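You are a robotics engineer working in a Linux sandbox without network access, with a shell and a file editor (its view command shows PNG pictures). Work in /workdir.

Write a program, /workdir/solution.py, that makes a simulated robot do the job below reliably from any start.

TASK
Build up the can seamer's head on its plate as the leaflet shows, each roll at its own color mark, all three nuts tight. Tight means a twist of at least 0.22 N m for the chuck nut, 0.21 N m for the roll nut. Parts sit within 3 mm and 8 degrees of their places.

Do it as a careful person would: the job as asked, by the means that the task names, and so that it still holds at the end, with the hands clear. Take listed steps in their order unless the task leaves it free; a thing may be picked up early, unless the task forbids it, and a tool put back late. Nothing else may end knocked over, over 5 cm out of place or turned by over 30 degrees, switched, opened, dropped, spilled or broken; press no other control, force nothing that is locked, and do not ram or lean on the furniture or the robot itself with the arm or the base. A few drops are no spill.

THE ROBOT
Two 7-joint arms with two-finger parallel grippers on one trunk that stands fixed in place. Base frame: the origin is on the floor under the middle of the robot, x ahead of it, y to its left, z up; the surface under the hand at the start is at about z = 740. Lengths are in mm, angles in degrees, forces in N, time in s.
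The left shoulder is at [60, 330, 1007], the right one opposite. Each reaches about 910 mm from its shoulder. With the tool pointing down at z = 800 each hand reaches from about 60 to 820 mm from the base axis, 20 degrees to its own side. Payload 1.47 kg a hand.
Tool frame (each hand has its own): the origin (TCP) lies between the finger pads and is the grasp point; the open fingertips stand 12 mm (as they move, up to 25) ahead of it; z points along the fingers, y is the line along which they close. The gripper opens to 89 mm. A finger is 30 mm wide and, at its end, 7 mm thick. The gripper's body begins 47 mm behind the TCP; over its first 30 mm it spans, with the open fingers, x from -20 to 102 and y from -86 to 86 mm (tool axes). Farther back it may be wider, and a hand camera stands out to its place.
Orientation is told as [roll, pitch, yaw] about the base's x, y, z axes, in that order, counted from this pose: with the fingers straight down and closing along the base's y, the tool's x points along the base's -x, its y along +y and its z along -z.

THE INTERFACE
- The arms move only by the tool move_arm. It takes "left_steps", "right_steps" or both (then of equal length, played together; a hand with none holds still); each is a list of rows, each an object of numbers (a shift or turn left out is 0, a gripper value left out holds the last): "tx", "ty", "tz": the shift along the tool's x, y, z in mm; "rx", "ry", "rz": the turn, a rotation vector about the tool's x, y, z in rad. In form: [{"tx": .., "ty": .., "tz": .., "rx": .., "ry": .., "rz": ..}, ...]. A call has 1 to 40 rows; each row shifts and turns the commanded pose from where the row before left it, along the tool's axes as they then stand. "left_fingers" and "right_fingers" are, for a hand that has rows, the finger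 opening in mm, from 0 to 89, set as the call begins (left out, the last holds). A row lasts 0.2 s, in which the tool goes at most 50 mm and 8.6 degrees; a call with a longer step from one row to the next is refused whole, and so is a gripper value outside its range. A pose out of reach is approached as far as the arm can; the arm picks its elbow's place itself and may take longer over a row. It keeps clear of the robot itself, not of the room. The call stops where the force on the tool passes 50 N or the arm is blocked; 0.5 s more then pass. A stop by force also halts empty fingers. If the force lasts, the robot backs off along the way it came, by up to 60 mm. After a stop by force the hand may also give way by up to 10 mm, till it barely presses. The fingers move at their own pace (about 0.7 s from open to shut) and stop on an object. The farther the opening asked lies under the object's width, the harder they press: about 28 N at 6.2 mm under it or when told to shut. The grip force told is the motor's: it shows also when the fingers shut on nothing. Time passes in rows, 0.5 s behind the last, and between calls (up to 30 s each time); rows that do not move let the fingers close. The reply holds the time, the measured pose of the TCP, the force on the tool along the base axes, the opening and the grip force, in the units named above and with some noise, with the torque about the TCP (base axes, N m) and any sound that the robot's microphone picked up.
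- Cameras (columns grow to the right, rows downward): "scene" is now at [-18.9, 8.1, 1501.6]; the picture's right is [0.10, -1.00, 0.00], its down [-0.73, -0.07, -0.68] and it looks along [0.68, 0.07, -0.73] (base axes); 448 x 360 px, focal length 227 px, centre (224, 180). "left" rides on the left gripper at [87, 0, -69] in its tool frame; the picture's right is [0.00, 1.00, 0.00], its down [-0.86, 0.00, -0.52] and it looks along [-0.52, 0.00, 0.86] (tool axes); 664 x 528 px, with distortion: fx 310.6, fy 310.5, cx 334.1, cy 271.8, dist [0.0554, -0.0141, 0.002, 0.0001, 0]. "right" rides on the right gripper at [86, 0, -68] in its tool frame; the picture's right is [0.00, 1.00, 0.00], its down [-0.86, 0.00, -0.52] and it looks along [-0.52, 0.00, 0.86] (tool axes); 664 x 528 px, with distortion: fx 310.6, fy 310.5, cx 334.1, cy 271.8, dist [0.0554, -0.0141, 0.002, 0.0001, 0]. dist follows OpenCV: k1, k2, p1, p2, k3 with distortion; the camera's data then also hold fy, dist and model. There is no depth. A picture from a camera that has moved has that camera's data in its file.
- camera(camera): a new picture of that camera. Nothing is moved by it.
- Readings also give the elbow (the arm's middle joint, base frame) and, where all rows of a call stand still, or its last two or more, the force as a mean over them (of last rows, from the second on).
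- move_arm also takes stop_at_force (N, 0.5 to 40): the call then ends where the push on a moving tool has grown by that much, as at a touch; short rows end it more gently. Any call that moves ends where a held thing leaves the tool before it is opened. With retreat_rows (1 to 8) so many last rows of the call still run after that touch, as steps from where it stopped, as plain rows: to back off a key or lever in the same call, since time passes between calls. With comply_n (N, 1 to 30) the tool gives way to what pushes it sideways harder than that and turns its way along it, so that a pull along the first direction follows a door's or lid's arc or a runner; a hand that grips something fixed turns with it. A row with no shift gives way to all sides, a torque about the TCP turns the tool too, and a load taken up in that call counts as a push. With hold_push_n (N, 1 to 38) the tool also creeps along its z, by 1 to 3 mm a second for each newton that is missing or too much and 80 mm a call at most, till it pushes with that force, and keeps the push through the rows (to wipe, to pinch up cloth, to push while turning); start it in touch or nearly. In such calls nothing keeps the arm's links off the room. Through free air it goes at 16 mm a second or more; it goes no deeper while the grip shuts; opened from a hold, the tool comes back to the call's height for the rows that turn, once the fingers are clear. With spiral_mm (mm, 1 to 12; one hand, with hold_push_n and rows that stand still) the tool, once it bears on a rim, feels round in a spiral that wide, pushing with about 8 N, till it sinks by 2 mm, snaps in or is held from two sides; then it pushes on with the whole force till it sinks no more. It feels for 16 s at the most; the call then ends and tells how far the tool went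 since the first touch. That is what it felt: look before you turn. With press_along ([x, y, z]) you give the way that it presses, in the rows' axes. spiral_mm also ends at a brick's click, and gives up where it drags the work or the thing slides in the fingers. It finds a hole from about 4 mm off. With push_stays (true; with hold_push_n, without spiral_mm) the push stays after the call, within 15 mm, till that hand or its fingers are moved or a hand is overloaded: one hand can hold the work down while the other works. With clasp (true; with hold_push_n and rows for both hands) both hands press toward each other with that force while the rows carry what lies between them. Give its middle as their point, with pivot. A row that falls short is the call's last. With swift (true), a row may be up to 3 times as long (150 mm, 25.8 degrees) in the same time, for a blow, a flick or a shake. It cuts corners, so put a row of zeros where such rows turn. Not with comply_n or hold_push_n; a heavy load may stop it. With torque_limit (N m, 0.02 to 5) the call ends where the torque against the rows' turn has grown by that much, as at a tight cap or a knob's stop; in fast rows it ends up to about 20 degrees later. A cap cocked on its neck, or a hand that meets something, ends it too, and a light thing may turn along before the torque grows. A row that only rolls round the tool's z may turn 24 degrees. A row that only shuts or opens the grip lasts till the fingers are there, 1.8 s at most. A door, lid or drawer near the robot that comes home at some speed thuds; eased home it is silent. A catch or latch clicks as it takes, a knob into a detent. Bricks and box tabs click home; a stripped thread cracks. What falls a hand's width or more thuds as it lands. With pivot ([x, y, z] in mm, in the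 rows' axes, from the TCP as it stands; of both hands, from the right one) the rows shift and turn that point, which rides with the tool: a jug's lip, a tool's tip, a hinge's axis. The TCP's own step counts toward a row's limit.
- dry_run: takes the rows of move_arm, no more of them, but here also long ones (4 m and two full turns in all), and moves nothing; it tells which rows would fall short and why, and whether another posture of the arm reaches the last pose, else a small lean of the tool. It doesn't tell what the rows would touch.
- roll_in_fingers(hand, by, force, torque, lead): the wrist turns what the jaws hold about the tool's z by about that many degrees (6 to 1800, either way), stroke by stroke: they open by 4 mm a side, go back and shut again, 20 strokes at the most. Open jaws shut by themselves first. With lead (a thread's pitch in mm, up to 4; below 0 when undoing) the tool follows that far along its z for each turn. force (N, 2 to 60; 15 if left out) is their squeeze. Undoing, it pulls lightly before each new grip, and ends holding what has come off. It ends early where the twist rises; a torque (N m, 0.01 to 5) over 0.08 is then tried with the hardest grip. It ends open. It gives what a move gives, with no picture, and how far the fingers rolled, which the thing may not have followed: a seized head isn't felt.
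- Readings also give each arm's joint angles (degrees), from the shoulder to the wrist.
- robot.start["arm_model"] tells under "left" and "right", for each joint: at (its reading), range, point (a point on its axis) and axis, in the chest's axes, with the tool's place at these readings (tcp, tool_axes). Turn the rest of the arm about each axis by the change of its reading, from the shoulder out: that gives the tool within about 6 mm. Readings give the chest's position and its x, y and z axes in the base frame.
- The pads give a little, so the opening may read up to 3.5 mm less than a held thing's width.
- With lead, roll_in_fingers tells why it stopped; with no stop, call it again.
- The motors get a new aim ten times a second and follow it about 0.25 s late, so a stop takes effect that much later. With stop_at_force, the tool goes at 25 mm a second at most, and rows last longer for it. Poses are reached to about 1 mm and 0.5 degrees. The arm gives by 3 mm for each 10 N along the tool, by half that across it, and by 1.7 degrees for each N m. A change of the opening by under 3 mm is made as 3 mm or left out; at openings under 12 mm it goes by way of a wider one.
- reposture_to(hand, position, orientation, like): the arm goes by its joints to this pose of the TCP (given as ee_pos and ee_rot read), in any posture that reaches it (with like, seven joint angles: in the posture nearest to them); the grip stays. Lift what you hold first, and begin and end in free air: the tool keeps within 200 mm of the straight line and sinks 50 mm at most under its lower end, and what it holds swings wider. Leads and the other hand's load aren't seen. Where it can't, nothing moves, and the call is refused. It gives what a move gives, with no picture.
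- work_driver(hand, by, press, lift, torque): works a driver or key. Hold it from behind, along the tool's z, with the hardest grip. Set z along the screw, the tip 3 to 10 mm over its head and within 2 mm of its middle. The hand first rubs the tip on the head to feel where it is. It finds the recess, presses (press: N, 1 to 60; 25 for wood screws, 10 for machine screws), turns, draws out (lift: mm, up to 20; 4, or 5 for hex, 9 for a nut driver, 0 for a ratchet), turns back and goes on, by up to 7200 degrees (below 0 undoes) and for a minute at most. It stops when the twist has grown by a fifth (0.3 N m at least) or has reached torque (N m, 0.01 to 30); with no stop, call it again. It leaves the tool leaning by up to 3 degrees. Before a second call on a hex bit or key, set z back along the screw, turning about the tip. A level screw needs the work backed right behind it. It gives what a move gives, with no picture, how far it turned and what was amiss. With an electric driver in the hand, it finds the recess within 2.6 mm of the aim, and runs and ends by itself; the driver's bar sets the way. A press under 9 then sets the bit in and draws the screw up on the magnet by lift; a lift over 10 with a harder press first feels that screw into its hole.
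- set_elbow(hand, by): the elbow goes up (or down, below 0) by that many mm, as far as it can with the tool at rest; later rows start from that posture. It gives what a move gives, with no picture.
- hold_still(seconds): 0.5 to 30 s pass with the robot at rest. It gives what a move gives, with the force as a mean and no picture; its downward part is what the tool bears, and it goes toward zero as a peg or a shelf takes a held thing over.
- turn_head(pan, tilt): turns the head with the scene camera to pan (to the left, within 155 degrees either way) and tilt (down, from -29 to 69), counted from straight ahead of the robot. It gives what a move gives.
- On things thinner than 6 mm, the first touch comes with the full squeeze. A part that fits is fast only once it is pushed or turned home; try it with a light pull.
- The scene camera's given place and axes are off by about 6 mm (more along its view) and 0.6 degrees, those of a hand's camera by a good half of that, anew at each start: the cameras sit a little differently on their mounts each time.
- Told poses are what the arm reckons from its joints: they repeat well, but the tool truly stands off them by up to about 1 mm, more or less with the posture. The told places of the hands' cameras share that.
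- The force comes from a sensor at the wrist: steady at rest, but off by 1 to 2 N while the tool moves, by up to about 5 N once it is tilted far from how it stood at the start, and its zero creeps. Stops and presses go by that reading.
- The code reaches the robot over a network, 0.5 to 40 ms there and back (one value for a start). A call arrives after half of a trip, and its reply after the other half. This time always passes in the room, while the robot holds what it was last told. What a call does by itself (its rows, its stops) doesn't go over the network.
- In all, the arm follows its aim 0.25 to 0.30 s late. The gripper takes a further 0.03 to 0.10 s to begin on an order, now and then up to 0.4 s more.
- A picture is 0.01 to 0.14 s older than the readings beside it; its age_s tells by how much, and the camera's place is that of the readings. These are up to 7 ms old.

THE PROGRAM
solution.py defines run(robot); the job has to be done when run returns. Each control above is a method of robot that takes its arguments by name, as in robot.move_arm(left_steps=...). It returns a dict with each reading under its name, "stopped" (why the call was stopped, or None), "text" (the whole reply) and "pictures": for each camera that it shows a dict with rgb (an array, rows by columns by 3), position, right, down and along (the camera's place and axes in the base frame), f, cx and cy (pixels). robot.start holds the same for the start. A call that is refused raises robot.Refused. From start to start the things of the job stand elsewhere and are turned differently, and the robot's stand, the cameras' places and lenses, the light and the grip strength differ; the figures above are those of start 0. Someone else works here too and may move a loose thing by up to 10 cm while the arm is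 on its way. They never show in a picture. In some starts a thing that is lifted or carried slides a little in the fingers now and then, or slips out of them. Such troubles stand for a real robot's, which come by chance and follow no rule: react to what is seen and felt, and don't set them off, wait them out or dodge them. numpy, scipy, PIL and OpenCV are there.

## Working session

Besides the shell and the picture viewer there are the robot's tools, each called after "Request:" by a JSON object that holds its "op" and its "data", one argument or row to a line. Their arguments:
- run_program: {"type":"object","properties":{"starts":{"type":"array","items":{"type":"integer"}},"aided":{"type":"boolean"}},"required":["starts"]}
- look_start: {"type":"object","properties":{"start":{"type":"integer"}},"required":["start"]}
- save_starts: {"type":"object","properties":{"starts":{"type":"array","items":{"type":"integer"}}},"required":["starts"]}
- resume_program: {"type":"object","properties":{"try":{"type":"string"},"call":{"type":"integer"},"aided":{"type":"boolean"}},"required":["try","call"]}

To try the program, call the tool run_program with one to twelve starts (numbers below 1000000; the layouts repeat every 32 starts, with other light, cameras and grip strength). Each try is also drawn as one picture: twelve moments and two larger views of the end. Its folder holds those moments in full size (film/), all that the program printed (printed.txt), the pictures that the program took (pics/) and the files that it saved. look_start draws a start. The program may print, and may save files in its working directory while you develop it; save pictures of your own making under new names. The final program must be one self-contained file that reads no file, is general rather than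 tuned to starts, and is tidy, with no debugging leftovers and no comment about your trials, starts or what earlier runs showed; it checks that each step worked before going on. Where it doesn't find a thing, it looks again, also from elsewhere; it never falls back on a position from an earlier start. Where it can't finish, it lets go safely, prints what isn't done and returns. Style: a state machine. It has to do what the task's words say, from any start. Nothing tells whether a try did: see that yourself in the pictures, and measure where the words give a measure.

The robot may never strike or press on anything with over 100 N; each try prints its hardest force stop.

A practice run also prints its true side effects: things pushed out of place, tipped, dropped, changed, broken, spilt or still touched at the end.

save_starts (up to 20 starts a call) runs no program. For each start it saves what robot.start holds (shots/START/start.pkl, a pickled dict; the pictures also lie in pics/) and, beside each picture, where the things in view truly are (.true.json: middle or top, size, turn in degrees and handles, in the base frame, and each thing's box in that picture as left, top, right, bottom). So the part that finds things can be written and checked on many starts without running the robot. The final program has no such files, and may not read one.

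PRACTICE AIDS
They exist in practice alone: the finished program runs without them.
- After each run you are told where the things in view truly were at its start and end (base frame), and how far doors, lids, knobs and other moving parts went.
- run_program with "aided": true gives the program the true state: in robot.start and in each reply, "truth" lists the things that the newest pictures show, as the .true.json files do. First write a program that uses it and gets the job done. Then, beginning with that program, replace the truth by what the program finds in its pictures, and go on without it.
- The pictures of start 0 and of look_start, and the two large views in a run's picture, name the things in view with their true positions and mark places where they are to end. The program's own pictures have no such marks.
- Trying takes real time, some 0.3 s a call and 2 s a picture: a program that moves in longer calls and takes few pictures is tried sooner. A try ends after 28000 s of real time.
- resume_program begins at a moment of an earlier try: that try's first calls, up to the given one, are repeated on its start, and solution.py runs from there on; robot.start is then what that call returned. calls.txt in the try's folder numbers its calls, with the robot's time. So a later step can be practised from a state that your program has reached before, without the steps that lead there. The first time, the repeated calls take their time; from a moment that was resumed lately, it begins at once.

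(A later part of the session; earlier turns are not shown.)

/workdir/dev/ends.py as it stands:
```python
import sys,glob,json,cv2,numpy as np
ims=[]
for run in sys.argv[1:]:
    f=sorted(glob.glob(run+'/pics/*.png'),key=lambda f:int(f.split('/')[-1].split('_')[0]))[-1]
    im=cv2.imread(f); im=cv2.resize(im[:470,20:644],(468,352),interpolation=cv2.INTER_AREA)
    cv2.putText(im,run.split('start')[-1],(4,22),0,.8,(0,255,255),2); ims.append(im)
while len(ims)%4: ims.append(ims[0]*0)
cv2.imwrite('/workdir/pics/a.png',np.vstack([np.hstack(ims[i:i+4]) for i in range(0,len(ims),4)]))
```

View /workdir/pics/a.png

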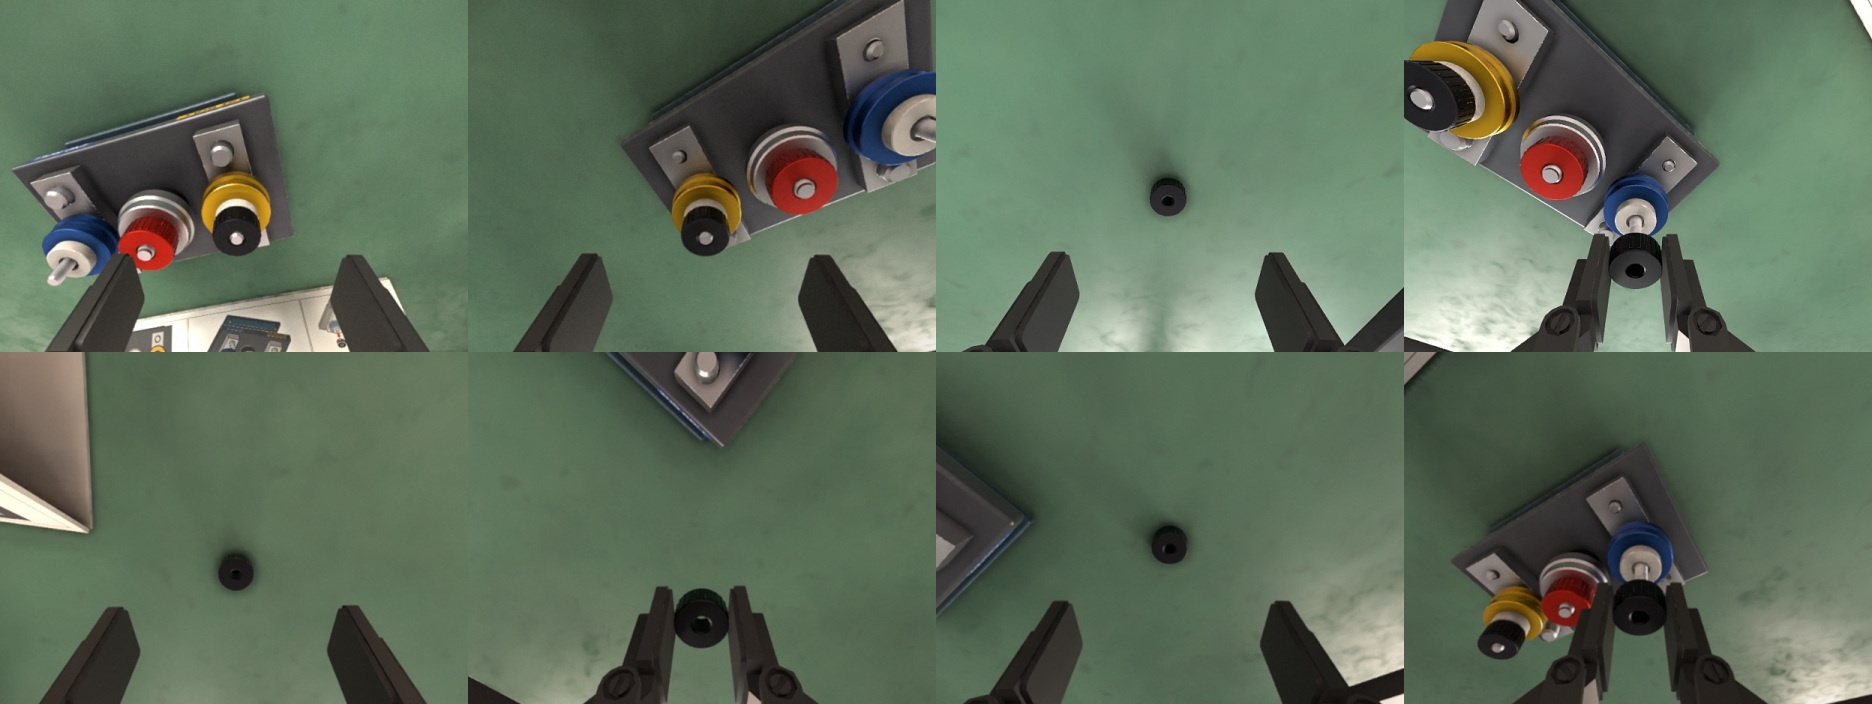

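Request:
{"op": "run_program", "data": {
  "starts": [60,63,226,229,231,234,237,240,243,246,249,256],
  "aided": false
}}

```text
start 60: the program ran to its end; ended at 1104 s after 326 calls; force stops 0; side effects: none; picture: runs/028_start60/film.png
truly, at the start (base frame, mm): chuck spacer middle [572.0, 303.0, 749.0], turned -40.0 degrees; seaming chuck middle [530.0, -19.0, 748.0], turned -117.0 degrees; roll arm middle [437.0, 124.0, 770.0], turned -117.0 degrees; bronze bushing middle [758.0, 208.0, 751.0], turned 164.0 degrees; gold seaming roll middle [636.0, -66.0, 748.0], turned 40.0 degrees; thrust collar middle [406.0, 293.0, 744.0], turned -81.0 degrees; roll arm middle [749.0, -301.0, 770.0], turned 68.0 degrees; bronze bushing middle [821.0, -149.0, 751.0], turned 75.0 degrees; blue seaming roll middle [667.0, 249.0, 748.0], turned -113.0 degrees; thrust collar middle [748.0, 44.0, 744.0], turned 116.0 degrees; chuck nut middle [548.0, -155.0, 748.0], turned -94.0 degrees; roll nut middle [492.0, 234.0, 747.0], turned 26.0 degrees; roll nut middle [678.0, -160.0, 747.0], turned -3.0 degrees
truly, at the end (base frame, mm): chuck spacer middle [641.0, 110.0, 793.0], turned -57.0 degrees; seaming chuck middle [640.0, 110.0, 811.0], turned -91.0 degrees; roll arm middle [640.0, 168.0, 814.0], turned -91.0 degrees; gold seaming roll middle [640.0, 168.0, 811.0], turned -20.0 degrees; thrust collar middle [640.0, 168.0, 825.0], turned -82.0 degrees; roll arm middle [640.0, 52.0, 814.0], turned -91.0 degrees; blue seaming roll middle [640.0, 51.0, 811.0], turned -134.0 degrees; thrust collar middle [640.0, 51.0, 825.0], turned 124.0 degrees; chuck nut middle [640.0, 110.0, 828.0], turned -89.0 degrees; roll nut middle [640.0, 168.0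, 836.0], turned 15.0 degrees; roll nut middle [640.0, 52.0, 836.0], turned 6.0 degrees
PICK: the fingers missed the chuck spacer
The chuck nut is tight: it bore 0.35 N m.
The roll nut is tight: it bore 0.31 N m.
The roll nut is tight: it bore 0.32 N m.
The head is built up and its three nuts are tight.

start 63: the program ran to its end; ended at 1488 s after 453 calls; force stops 0; side effects: none; picture: runs/028_start63/film.png
truly, at the start (base frame, mm): chuck spacer middle [754.0, 433.0, 749.0], turned 24.0 degrees; seaming chuck middle [709.0, -253.0, 748.0], turned 136.0 degrees; roll arm middle [540.0, 249.0, 770.0], turned 115.0 degrees; bronze bushing middle [635.0, 346.0, 751.0], turned -21.0 degrees; gold seaming roll middle [767.0, -154.0, 748.0], turned -78.0 degrees; thrust collar middle [623.0, 467.0, 744.0], turned 119.0 degrees; roll arm middle [695.0, 209.0, 770.0], turned 82.0 degrees; bronze bushing middle [583.0, 125.0, 751.0], turned -86.0 degrees; blue seaming roll middle [778.0, 324.0, 748.0], turned 165.0 degrees; thrust collar middle [774.0, -55.0, 744.0], turned -130.0 degrees; chuck nut middle [568.0, -213.0, 748.0], turned -65.0 degrees; roll nut middle [523.0, 313.0, 747.0], turned -90.0 degrees; roll nut middle [587.0, -307.0, 747.0], turned 124.0 degrees
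truly, at the end (base frame, mm): chuck spacer middle [690.0, 60.0, 793.0], turned -7.0 degrees; seaming chuck middle [690.0, 60.0, 811.0], turned -180.0 degrees; roll arm middle [690.0, 2.0, 814.0], turned -91.0 degrees; gold seaming roll middle [689.0, 118.0, 811.0], turned -77.0 degrees; thrust collar middle [689.0, 118.0, 825.0], turned 99.0 degrees; roll arm middle [690.0, 118.0, 814.0], turned -91.0 degrees; blue seaming roll middle [690.0, 1.0, 811.0], turned 114.0 degrees; thrust collar middle [690.0, 2.0, 825.0], turned -102.0 degrees; chuck nut middle [690.0, 60.0, 828.0], turned -65.0 degrees; roll nut middle [690.0, 118.0, 836.0], turned -123.0 degrees; roll nut middle [690.0, 2.0, 836.0], turned 142.0 degrees
FIT: the chuck spacer slipped out
The chuck nut is tight: it bore 0.33 N m.
PICK: the roll arm slipped out
PICK: the bushing slipped out
PICK: the bushing slipped out
The roll nut is tight: it bore 0.35 N m.
The roll nut is tight: it bore 0.30 N m.
The head is built up and its three nuts are tight.

start 226: the program ran to its end; ended at 1125 s after 329 calls; force stops 0; side effects: none; picture: runs/028_start226/film.png
truly, at the start (base frame, mm): chuck spacer middle [514.0, -2.0, 749.0], turned 65.0 degrees; seaming chuck middle [442.0, 144.0, 748.0], turned 143.0 degrees; roll arm middle [708.0, 204.0, 770.0], turned -81.0 degrees; bronze bushing middle [608.0, 211.0, 751.0], turned -74.0 degrees; gold seaming roll middle [648.0, -78.0, 748.0], turned -165.0 degrees; thrust collar middle [639.0, 347.0, 744.0], turned -134.0 degrees; roll arm middle [751.0, -12.0, 770.0], turned 114.0 degrees; bronze bushing middle [729.0, 106.0, 751.0], turned 40.0 degrees; blue seaming roll middle [791.0, 314.0, 748.0], turned -85.0 degrees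; thrust collar middle [593.0, -152.0, 744.0], turned 22.0 degrees; chuck nut middle [668.0, -205.0, 748.0], turned 162.0 degrees; roll nut middle [677.0, 267.0, 747.0], turned -83.0 degrees; roll nut middle [582.0, -366.0, 747.0], turned -75.0 degrees
truly, at the end (base frame, mm): seaming chuck middle [640.0, 60.0, 811.0], turned 179.0 degrees; roll arm middle [640.0, 118.0, 814.0], turned -91.0 degrees; gold seaming roll middle [640.0, 118.0, 811.0], turned -156.0 degrees; thrust collar middle [639.0, 118.0, 825.0], turned -155.0 degrees; roll arm middle [640.0, 2.0, 814.0], turned -91.0 degrees; blue seaming roll middle [641.0, 1.0, 811.0], turned -146.0 degrees; thrust collar middle [640.0, 2.0, 825.0], turned 51.0 degrees; chuck nut middle [640.0, 60.0, 828.0], turned 165.0 degrees; roll nut middle [640.0, 118.0, 836.0], turned -105.0 degrees; roll nut middle [640.0, 2.0, 836.0], turned -56.0 degrees
PICK: the fingers missed the chuck spacer
The chuck nut is tight: it bore 0.43 N m.
The roll nut is tight: it bore 0.33 N m.
The roll nut is tight: it bore 0.31 N m.
The head is built up and its three nuts are tight.

start 229: the program ran to its end; ended at 1160 s after 336 calls; force stops 0; side effects: none; picture: runs/028_start229/film.png
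truly, at the start (base frame, mm): chuck spacer middle [532.0, 94.0, 749.0], turned -161.0 degrees; seaming chuck middle [387.0, -282.0, 748.0], turned -152.0 degrees; roll arm middle [726.0, 107.0, 770.0], turned 18.0 degrees; bronze bushing middle [457.0, 105.0, 751.0], turned -1.0 degrees; gold seaming roll middle [643.0, -280.0, 748.0], turned -117.0 degrees; thrust collar middle [685.0, -155.0, 744.0], turned 15.0 degrees; roll arm middle [505.0, -115.0, 770.0], turned -41.0 degrees; bronze bushing middle [511.0, 10.0, 751.0], turned -141.0 degrees; blue seaming roll middle [639.0, 132.0, 748.0], turned 101.0 degrees; thrust collar middle [563.0, -315.0, 744.0], turned 11.0 degrees; chuck nut middle [480.0, -221.0, 748.0], turned 175.0 degrees; roll nut middle [562.0, 167.0, 747.0], turned 155.0 degrees; roll nut middle [595.0, -430.0, 747.0], turned 62.0 degrees
truly, at the end (base frame, mm): chuck spacer middle [640.0, -40.0, 793.0], turned 176.0 degrees; seaming chuck middle [640.0, -40.0, 811.0], turned -91.0 degrees; roll arm middle [640.0, -98.0, 814.0], turned -91.0 degrees; gold seaming roll middle [640.0, 17.0, 811.0], turned -57.0 degrees; thrust collar middle [641.0, -98.0, 825.0], turned 14.0 degrees; roll arm middle [640.0, 18.0, 814.0], turned -91.0 degrees; blue seaming roll middle [641.0, -98.0, 811.0], turned 70.0 degrees; thrust collar middle [640.0, 18.0, 825.0], turned 50.0 degrees; chuck nut middle [640.0, -40.0, 828.0], turned 169.0 degrees; roll nut middle [640.0, -98.0, 836.0], turned 122.0 degrees; roll nut middle [640.0, 18.0, 836.0], turned 90.0 degrees
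PICK: the chuck spacer slipped out
PICK: the chuck spacer slipped out
The chuck nut is tight: it bore 0.32 N m.
The roll nut is tight: it bore 0.32 N m.
The roll nut is tight: it bore 0.33 N m.
The head is built up and its three nuts are tight.

start 231: the program ran to its end; ended at 1047 s after 302 calls; force stops 0; side effects: none; picture: runs/028_start231/film.png
truly, at the start (base frame, mm): chuck spacer middle [386.0, 255.0, 749.0], turned 115.0 degrees; seaming chuck middle [435.0, -224.0, 748.0], turned 36.0 degrees; roll arm middle [513.0, 226.0, 770.0], turned -55.0 degrees; bronze bushing middle [748.0, 126.0, 751.0], turned 47.0 degrees; gold seaming roll middle [649.0, -177.0, 748.0], turned -137.0 degrees; thrust collar middle [673.0, 175.0, 744.0], turned 165.0 degrees; roll arm middle [446.0, 123.0, 770.0], turned -110.0 degrees; bronze bushing middle [545.0, -340.0, 751.0], turned -145.0 degrees; blue seaming roll middle [773.0, 194.0, 748.0], turned 81.0 degrees; thrust collar middle [465.0, -37.0, 744.0], turned -180.0 degrees; chuck nut middle [559.0, -277.0, 748.0], turned 44.0 degrees; roll nut middle [617.0, 294.0, 747.0], turned -53.0 degrees; roll nut middle [646.0, -310.0, 747.0], turned 51.0 degrees
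truly, at the end (base frame, mm): seaming chuck middle [640.0, 10.0, 811.0], turned 89.0 degrees; roll arm middle [640.0, 68.0, 814.0], turned -91.0 degrees; gold seaming roll middle [640.0, 68.0, 811.0], turned -88.0 degrees; thrust collar middle [641.0, -48.0, 825.0], turned 134.0 degrees; roll arm middle [640.0, -48.0, 814.0], turned -91.0 degrees; blue seaming roll middle [641.0, -48.0, 811.0], turned 40.0 degrees; thrust collar middle [640.0, 68.0, 825.0], turned -148.0 degrees; chuck nut middle [640.0, 10.0, 828.0], turned 48.0 degrees; roll nut middle [640.0, 68.0, 836.0], turned -84.0 degrees
The chuck nut is tight: it bore 0.33 N m.
The roll nut is tight: it bore 0.36 N m.
The roll nut is tight: it bore 0.31 N m.
The head is built up and its three nuts are tight.

start 234: the program ran to its end; ended at 1131 s after 329 calls; force stops 0; side effects: none; picture: runs/028_start234/film.png
truly, at the start (base frame, mm): chuck spacer middle [761.0, 119.0, 749.0], turned 92.0 degrees; seaming chuck middle [634.0, -307.0, 748.0], turned 166.0 degrees; roll arm middle [525.0, 318.0, 770.0], turned 28.0 degrees; bronze bushing middle [499.0, -44.0, 751.0], turned -118.0 degrees; gold seaming roll middle [669.0, -106.0, 748.0], turned -101.0 degrees; thrust collar middle [434.0, 151.0, 744.0], turned -167.0 degrees; roll arm middle [547.0, 93.0, 770.0], turned 19.0 degrees; bronze bushing middle [757.0, -43.0, 751.0], turned 27.0 degrees; blue seaming roll middle [674.0, 419.0, 748.0], turned 112.0 degrees; thrust collar middle [644.0, -19.0, 744.0], turned -172.0 degrees; chuck nut middle [556.0, -94.0, 748.0], turned -61.0 degrees; roll nut middle [565.0, 518.0, 747.0], turned 148.0 degrees; roll nut middle [747.0, -186.0, 747.0], turned 162.0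 degrees
truly, at the end (base frame, mm): chuck spacer middle [640.0, 110.0, 793.0], turned 94.0 degrees; seaming chuck middle [640.0, 110.0, 811.0], turned -179.0 degrees; roll arm middle [640.0, 168.0, 814.0], turned -91.0 degrees; gold seaming roll middle [640.0, 168.0, 811.0], turned -102.0 degrees; thrust collar middle [640.0, 168.0, 825.0], turned -148.0 degrees; roll arm middle [640.0, 52.0, 814.0], turned -91.0 degrees; blue seaming roll middle [641.0, 52.0, 811.0], turned 42.0 degrees; thrust collar middle [641.0, 52.0, 825.0], turned -163.0 degrees; chuck nut middle [640.0, 110.0, 828.0], turned -67.0 degrees; roll nut middle [640.0, 168.0, 836.0], turned 102.0 degrees; roll nut middle [640.0, 52.0, 836.0], turned 170.0 degrees
The chuck nut is tight: it bore 0.36 N m.
The roll nut is tight: it bore 0.32 N m.
The roll nut is tight: it bore 0.33 N m.
The head is built up and its three nuts are tight.

start 237: the program ran to its end; ended at 1070 s after 305 calls; force stops 0; side effects: none; picture: runs/028_start237/film.png
truly, at the start (base frame, mm): chuck spacer middle [568.0, 174.0, 749.0], turned -44.0 degrees; seaming chuck middle [464.0, 129.0, 748.0], turned -21.0 degrees; roll arm middle [663.0, 428.0, 770.0], turned -173.0 degrees; bronze bushing middle [651.0, 170.0, 751.0], turned 144.0 degrees; gold seaming roll middle [797.0, -186.0, 748.0], turned -52.0 degrees; thrust collar middle [555.0, 236.0, 744.0], turned 68.0 degrees; roll arm middle [462.0, -45.0, 770.0], turned -162.0 degrees; bronze bushing middle [618.0, -118.0, 751.0], turned 15.0 degrees; blue seaming roll middle [674.0, 301.0, 748.0], turned -61.0 degrees; thrust collar middle [466.0, -175.0, 744.0], turned -103.0 degrees; chuck nut middle [586.0, -266.0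, 748.0], turned -98.0 degrees; roll nut middle [484.0, 347.0, 747.0], turned 15.0 degrees; roll nut middle [673.0, -164.0, 747.0], turned 69.0 degrees
truly, at the end (base frame, mm): seaming chuck middle [640.0, 10.0, 811.0], turned 2.0 degrees; roll arm middle [640.0, 68.0, 814.0], turned -91.0 degrees; gold seaming roll middle [640.0, 69.0, 811.0], turned -13.0 degrees; thrust collar middle [640.0, 68.0, 825.0], turned 67.0 degrees; roll arm middle [640.0, -48.0, 814.0], turned -91.0 degrees; blue seaming roll middle [640.0, -49.0, 811.0], turned -123.0 degrees; thrust collar middle [641.0, -48.0, 825.0], turned -95.0 degrees; chuck nut middle [640.0, 10.0, 828.0], turned -93.0 degrees; roll nut middle [640.0, 68.0, 836.0], turned -27.0 degrees; roll nut middle [640.0, -48.0, 836.0], turned 67.0 degrees
The chuck nut is tight: it bore 0.35 N m.
The roll nut is tight: it bore 0.32 N m.
The roll nut is tight: it bore 0.31 N m.
The head is built up and its three nuts are tight.

start 240: the program ran to its end; ended at 1458 s after 425 calls; force stops 0; side effects: none; picture: runs/028_start240/film.png
truly, at the start (base frame, mm): chuck spacer middle [763.0, 264.0, 749.0], turned 130.0 degrees; seaming chuck middle [855.0, -200.0, 748.0], turned -39.0 degrees; roll arm middle [691.0, 507.0, 770.0], turned -108.0 degrees; bronze bushing middle [598.0, 310.0, 751.0], turned 75.0 degrees; gold seaming roll middle [617.0, -58.0, 748.0], turned 124.0 degrees; thrust collar middle [768.0, 194.0, 744.0], turned 15.0 degrees; roll arm middle [673.0, -232.0, 770.0], turned 108.0 degrees; bronze bushing middle [497.0, 108.0, 751.0], turned -57.0 degrees; blue seaming roll middle [720.0, 360.0, 748.0], turned -171.0 degrees; thrust collar middle [487.0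, -99.0, 744.0], turned -143.0 degrees; chuck nut middle [548.0, -61.0, 748.0], turned 10.0 degrees; roll nut middle [695.0, 423.0, 747.0], turned 179.0 degrees; roll nut middle [570.0, -293.0, 747.0], turned -110.0 degrees
truly, at the end (base frame, mm): chuck spacer middle [640.0, 110.0, 793.0], turned 119.0 degrees; seaming chuck middle [640.0, 110.0, 811.0], turned -1.0 degrees; roll arm middle [640.0, 168.0, 814.0], turned -91.0 degrees; gold seaming roll middle [640.0, 167.0, 811.0], turned -147.0 degrees; thrust collar middle [640.0, 168.0, 825.0], turned 14.0 degrees; roll arm middle [640.0, 52.0, 814.0], turned -91.0 degrees; blue seaming roll middle [641.0, 52.0, 811.0], turned 129.0 degrees; thrust collar middle [639.0, 52.0, 825.0], turned -133.0 degrees; chuck nut middle [640.0, 110.0, 828.0], turned 14.0 degrees; roll nut middle [640.0, 168.0, 836.0], turned 144.0 degrees; roll nut middle [640.0, 52.0, 836.0], turned -57.0 degrees
The chuck nut is tight: it bore 0.36 N m.
PICK: the roll arm slipped out
The roll nut is tight: it bore 0.36 N m.
PICK: the roll nut slipped out
The roll nut is tight: it bore 0.34 N m.
The head is built up and its three nuts are tight.

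start 243: the program ran to its end; ended at 1069 s after 311 calls; force stops 0; side effects: none; picture: runs/028_start243/film.png
truly, at the start (base frame, mm): chuck spacer middle [696.0, -144.0, 749.0], turned 12.0 degrees; seaming chuck middle [688.0, 145.0, 748.0], turned -125.0 degrees; roll arm middle [590.0, 376.0, 770.0], turned -81.0 degrees; bronze bushing middle [591.0, 139.0, 751.0], turned -86.0 degrees; gold seaming roll middle [613.0, -200.0, 748.0], turned -130.0 degrees; thrust collar middle [593.0, 223.0, 744.0], turned -35.0 degrees; roll arm middle [446.0, 12.0, 770.0], turned 68.0 degrees; bronze bushing middle [719.0, -87.0, 751.0], turned -109.0 degrees; blue seaming roll middle [693.0, 234.0, 748.0], turned -107.0 degrees; thrust collar middle [636.0, -131.0, 744.0], turned -4.0 degrees; chuck nut middle [451.0, -323.0, 748.0], turned 153.0 degrees; roll nut middle [530.0, 179.0, 747.0], turned -79.0 degrees; roll nut middle [762.0, -368.0, 747.0], turned 149.0 degrees
truly, at the end (base frame, mm): seaming chuck middle [640.0, 10.0, 811.0], turned -90.0 degrees; roll arm middle [640.0, 68.0, 814.0], turned -91.0 degrees; gold seaming roll middle [639.0, 68.0, 811.0], turned -80.0 degrees; thrust collar middle [640.0, 68.0, 825.0], turned -36.0 degrees; roll arm middle [639.0, -48.0, 814.0], turned -91.0 degrees; blue seaming roll middle [640.0, -48.0, 811.0], turned -157.0 degrees; thrust collar middle [640.0, -48.0, 825.0], turned 6.0 degrees; chuck nut middle [640.0, 10.0, 828.0], turned 164.0 degrees; roll nut middle [640.0, 68.0, 836.0], turned -99.0 degrees
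The chuck nut is tight: it bore 0.35 N m.
The roll nut is tight: it bore 0.34 N m.
The roll nut is tight: it bore 0.32 N m.
The head is built up and its three nuts are tight.

start 246: the program ran to its end; ended at 1084 s after 312 calls; force stops 0; side effects: none; picture: runs/028_start246/film.png
truly, at the start (base frame, mm): chuck spacer middle [579.0, 274.0, 749.0], turned 55.0 degrees; seaming chuck middle [416.0, -43.0, 748.0], turned -83.0 degrees; roll arm middle [679.0, 237.0, 770.0], turned -86.0 degrees; bronze bushing middle [529.0, 99.0, 751.0], turned -119.0 degrees; gold seaming roll middle [671.0, -86.0, 748.0], turned 119.0 degrees; thrust collar middle [790.0, 179.0, 744.0], turned -13.0 degrees; roll arm middle [569.0, -260.0, 770.0], turned 121.0 degrees; bronze bushing middle [461.0, 104.0, 751.0], turned -14.0 degrees; blue seaming roll middle [774.0, 393.0, 748.0], turned -59.0 degrees; thrust collar middle [750.0, 100.0, 744.0], turned 146.0 degrees; chuck nut middle [455.0, 37.0, 748.0], turned 76.0 degrees; roll nut middle [530.0, 410.0, 747.0], turned 126.0 degrees; roll nut middle [710.0, -211.0, 747.0], turned -69.0 degrees
truly, at the end (base frame, mm): chuck spacer middle [640.0, 110.0, 793.0], turned 49.0 degrees; seaming chuck middle [640.0, 110.0, 811.0], turned -90.0 degrees; roll arm middle [640.0, 168.0, 814.0], turned -91.0 degrees; gold seaming roll middle [640.0, 168.0, 811.0], turned 78.0 degrees; thrust collar middle [640.0, 52.0, 825.0], turned -13.0 degrees; roll arm middle [640.0, 52.0, 814.0], turned -91.0 degrees; blue seaming roll middle [641.0, 52.0, 811.0], turned -129.0 degrees; thrust collar middle [640.0, 168.0, 825.0], turned 145.0 degrees; chuck nut middle [640.0, 110.0, 828.0], turned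 82.0 degrees; roll nut middle [640.0, 168.0, 836.0], turned 83.0 degrees; roll nut middle [640.0, 52.0, 836.0], turned -60.0 degrees
The chuck nut is tight: it bore 0.32 N m.
The roll nut is tight: it bore 0.35 N m.
The roll nut is tight: it bore 0.32 N m.
The head is built up and its three nuts are tight.

start 249: the program ran to its end; ended at 1156 s after 342 calls; force stops 0; side effects: none; picture: runs/028_start249/film.png
truly, at the start (base frame, mm): chuck spacer middle [746.0, 417.0, 749.0], turned -35.0 degrees; seaming chuck middle [619.0, -163.0, 748.0], turned 96.0 degrees; roll arm middle [498.0, 87.0, 770.0], turned -47.0 degrees; bronze bushing middle [664.0, 148.0, 751.0], turned -124.0 degrees; gold seaming roll middle [691.0, -142.0, 748.0], turned -94.0 degrees; thrust collar middle [538.0, 282.0, 744.0], turned 88.0 degrees; roll arm middle [751.0, 15.0, 770.0], turned -5.0 degrees; bronze bushing middle [548.0, -95.0, 751.0], turned 166.0 degrees; blue seaming roll middle [539.0, 199.0, 748.0], turned 32.0 degrees; thrust collar middle [779.0, -114.0, 744.0], turned -145.0 degrees; chuck nut middle [517.0, -180.0, 748.0], turned 76.0 degrees; roll nut middle [688.0, 211.0, 747.0], turned -114.0 degrees; roll nut middle [476.0, -286.0, 747.0], turned -45.0 degrees
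truly, at the end (base frame, mm): seaming chuck middle [640.0, 10.0, 811.0], turned 89.0 degrees; roll arm middle [640.0, 68.0, 814.0], turned -91.0 degrees; gold seaming roll middle [639.0, 68.0, 811.0], turned -55.0 degrees; thrust collar middle [640.0, 68.0, 825.0], turned 67.0 degrees; roll arm middle [640.0, -48.0, 814.0], turned -91.0 degrees; blue seaming roll middle [639.0, -48.0, 811.0], turned -10.0 degrees; thrust collar middle [640.0, -48.0, 825.0], turned -156.0 degrees; chuck nut middle [640.0, 10.0, 828.0], turned 68.0 degrees; roll nut middle [640.0, 68.0, 836.0], turned -136.0 degrees
The chuck nut is tight: it bore 0.40 N m.
PICK: the fingers missed the roll nut
The roll nut is tight: it bore 0.34 N m.
The roll nut is tight: it bore 0.34 N m.
The head is built up and its three nuts are tight.

start 256: the program ran to its end; ended at 1068 s after 305 calls; force stops 0; side effects: none; picture: runs/028_start256/film.png
truly, at the start (base frame, mm): chuck spacer middle [524.0, -104.0, 749.0], turned 45.0 degrees; seaming chuck middle [564.0, -362.0, 748.0], turned 4.0 degrees; roll arm middle [429.0, 36.0, 770.0], turned -98.0 degrees; bronze bushing middle [636.0, 250.0, 751.0], turned -24.0 degrees; gold seaming roll middle [630.0, -192.0, 748.0], turned -147.0 degrees; thrust collar middle [441.0, 159.0, 744.0], turned 124.0 degrees; roll arm middle [750.0, -83.0, 770.0], turned -55.0 degrees; bronze bushing middle [545.0, -272.0, 751.0], turned -47.0 degrees; blue seaming roll middle [721.0, 134.0, 748.0], turned 19.0 degrees; thrust collar middle [675.0, -362.0, 744.0], turned -97.0 degrees; chuck nut middle [459.0, -159.0, 748.0], turned -26.0 degrees; roll nut middle [639.0, 373.0, 747.0], turned -62.0 degrees; roll nut middle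 [699.0, -190.0, 747.0], turned -44.0 degrees
truly, at the end (base frame, mm): seaming chuck middle [640.0, 10.0, 811.0], turned -3.0 degrees; roll arm middle [640.0, 68.0, 814.0], turned -91.0 degrees; gold seaming roll middle [640.0, 68.0, 811.0], turned -98.0 degrees; thrust collar middle [640.0, 68.0, 825.0], turned 133.0 degrees; roll arm middle [640.0, -48.0, 814.0], turned -91.0 degrees; blue seaming roll middle [639.0, -48.0, 811.0], turned -51.0 degrees; thrust collar middle [640.0, -48.0, 825.0], turned -59.0 degrees; chuck nut middle [640.0, 10.0, 828.0], turned -23.0 degrees; roll nut middle [640.0, 68.0, 836.0], turned -105.0 degrees; roll nut middle [640.0, -48.0, 836.0], turned -46.0 degrees
The chuck nut is tight: it bore 0.33 N m.
The roll nut is tight: it bore 0.35 N m.
The roll nut is tight: it bore 0.31 N m.
The head is built up and its three nuts are tight.
```

```bash
cd /workdir; python dev/ends.py runs/028_start{60,63,226,229,231,234,237,240,243,246,249,256}; cmp solution.py runs/028_start256/solution.py && echo same; cat runs/028_*/printed.txt | grep -c "slipped out"; grep -l "slipped out" runs/028_*/printed.txt;  cat runs/028_*/printed.txt | grep -c "missed"; cat runs/028_*/printed.txt | grep -o "bore [0-9.]*" | sort | sed -n '1p;$p'; python - <<'E'
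import glob,cv2,numpy as np
fs=sorted(glob.glob('/workdir/runs/028_start240/pics/*.png'),key=lambda f:int(f.split('/')[-1].split('_')[0]))
print(len(fs))
E
```

```text
same
8
runs/028_start229/printed.txt
runs/028_start240/printed.txt
runs/028_start63/printed.txt
3
bore 0.30
bore 0.43
92
```

View /workdir/pics/a.png

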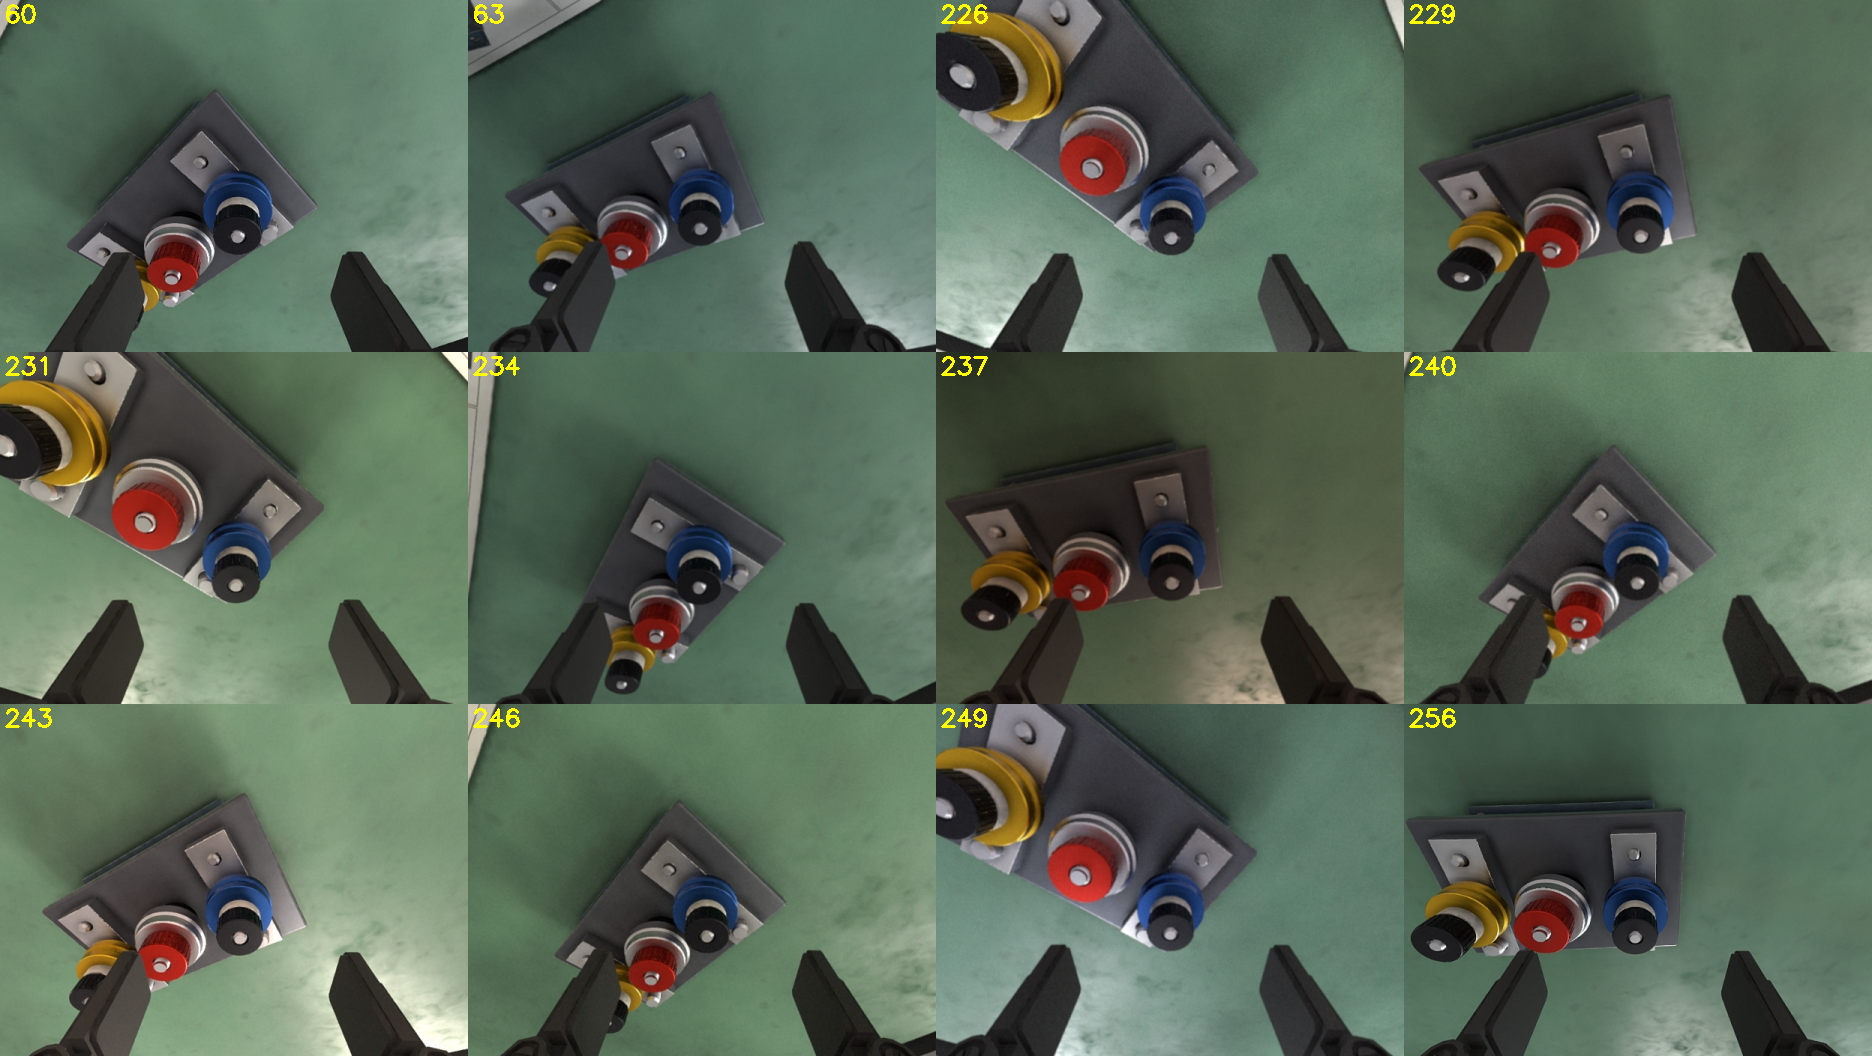

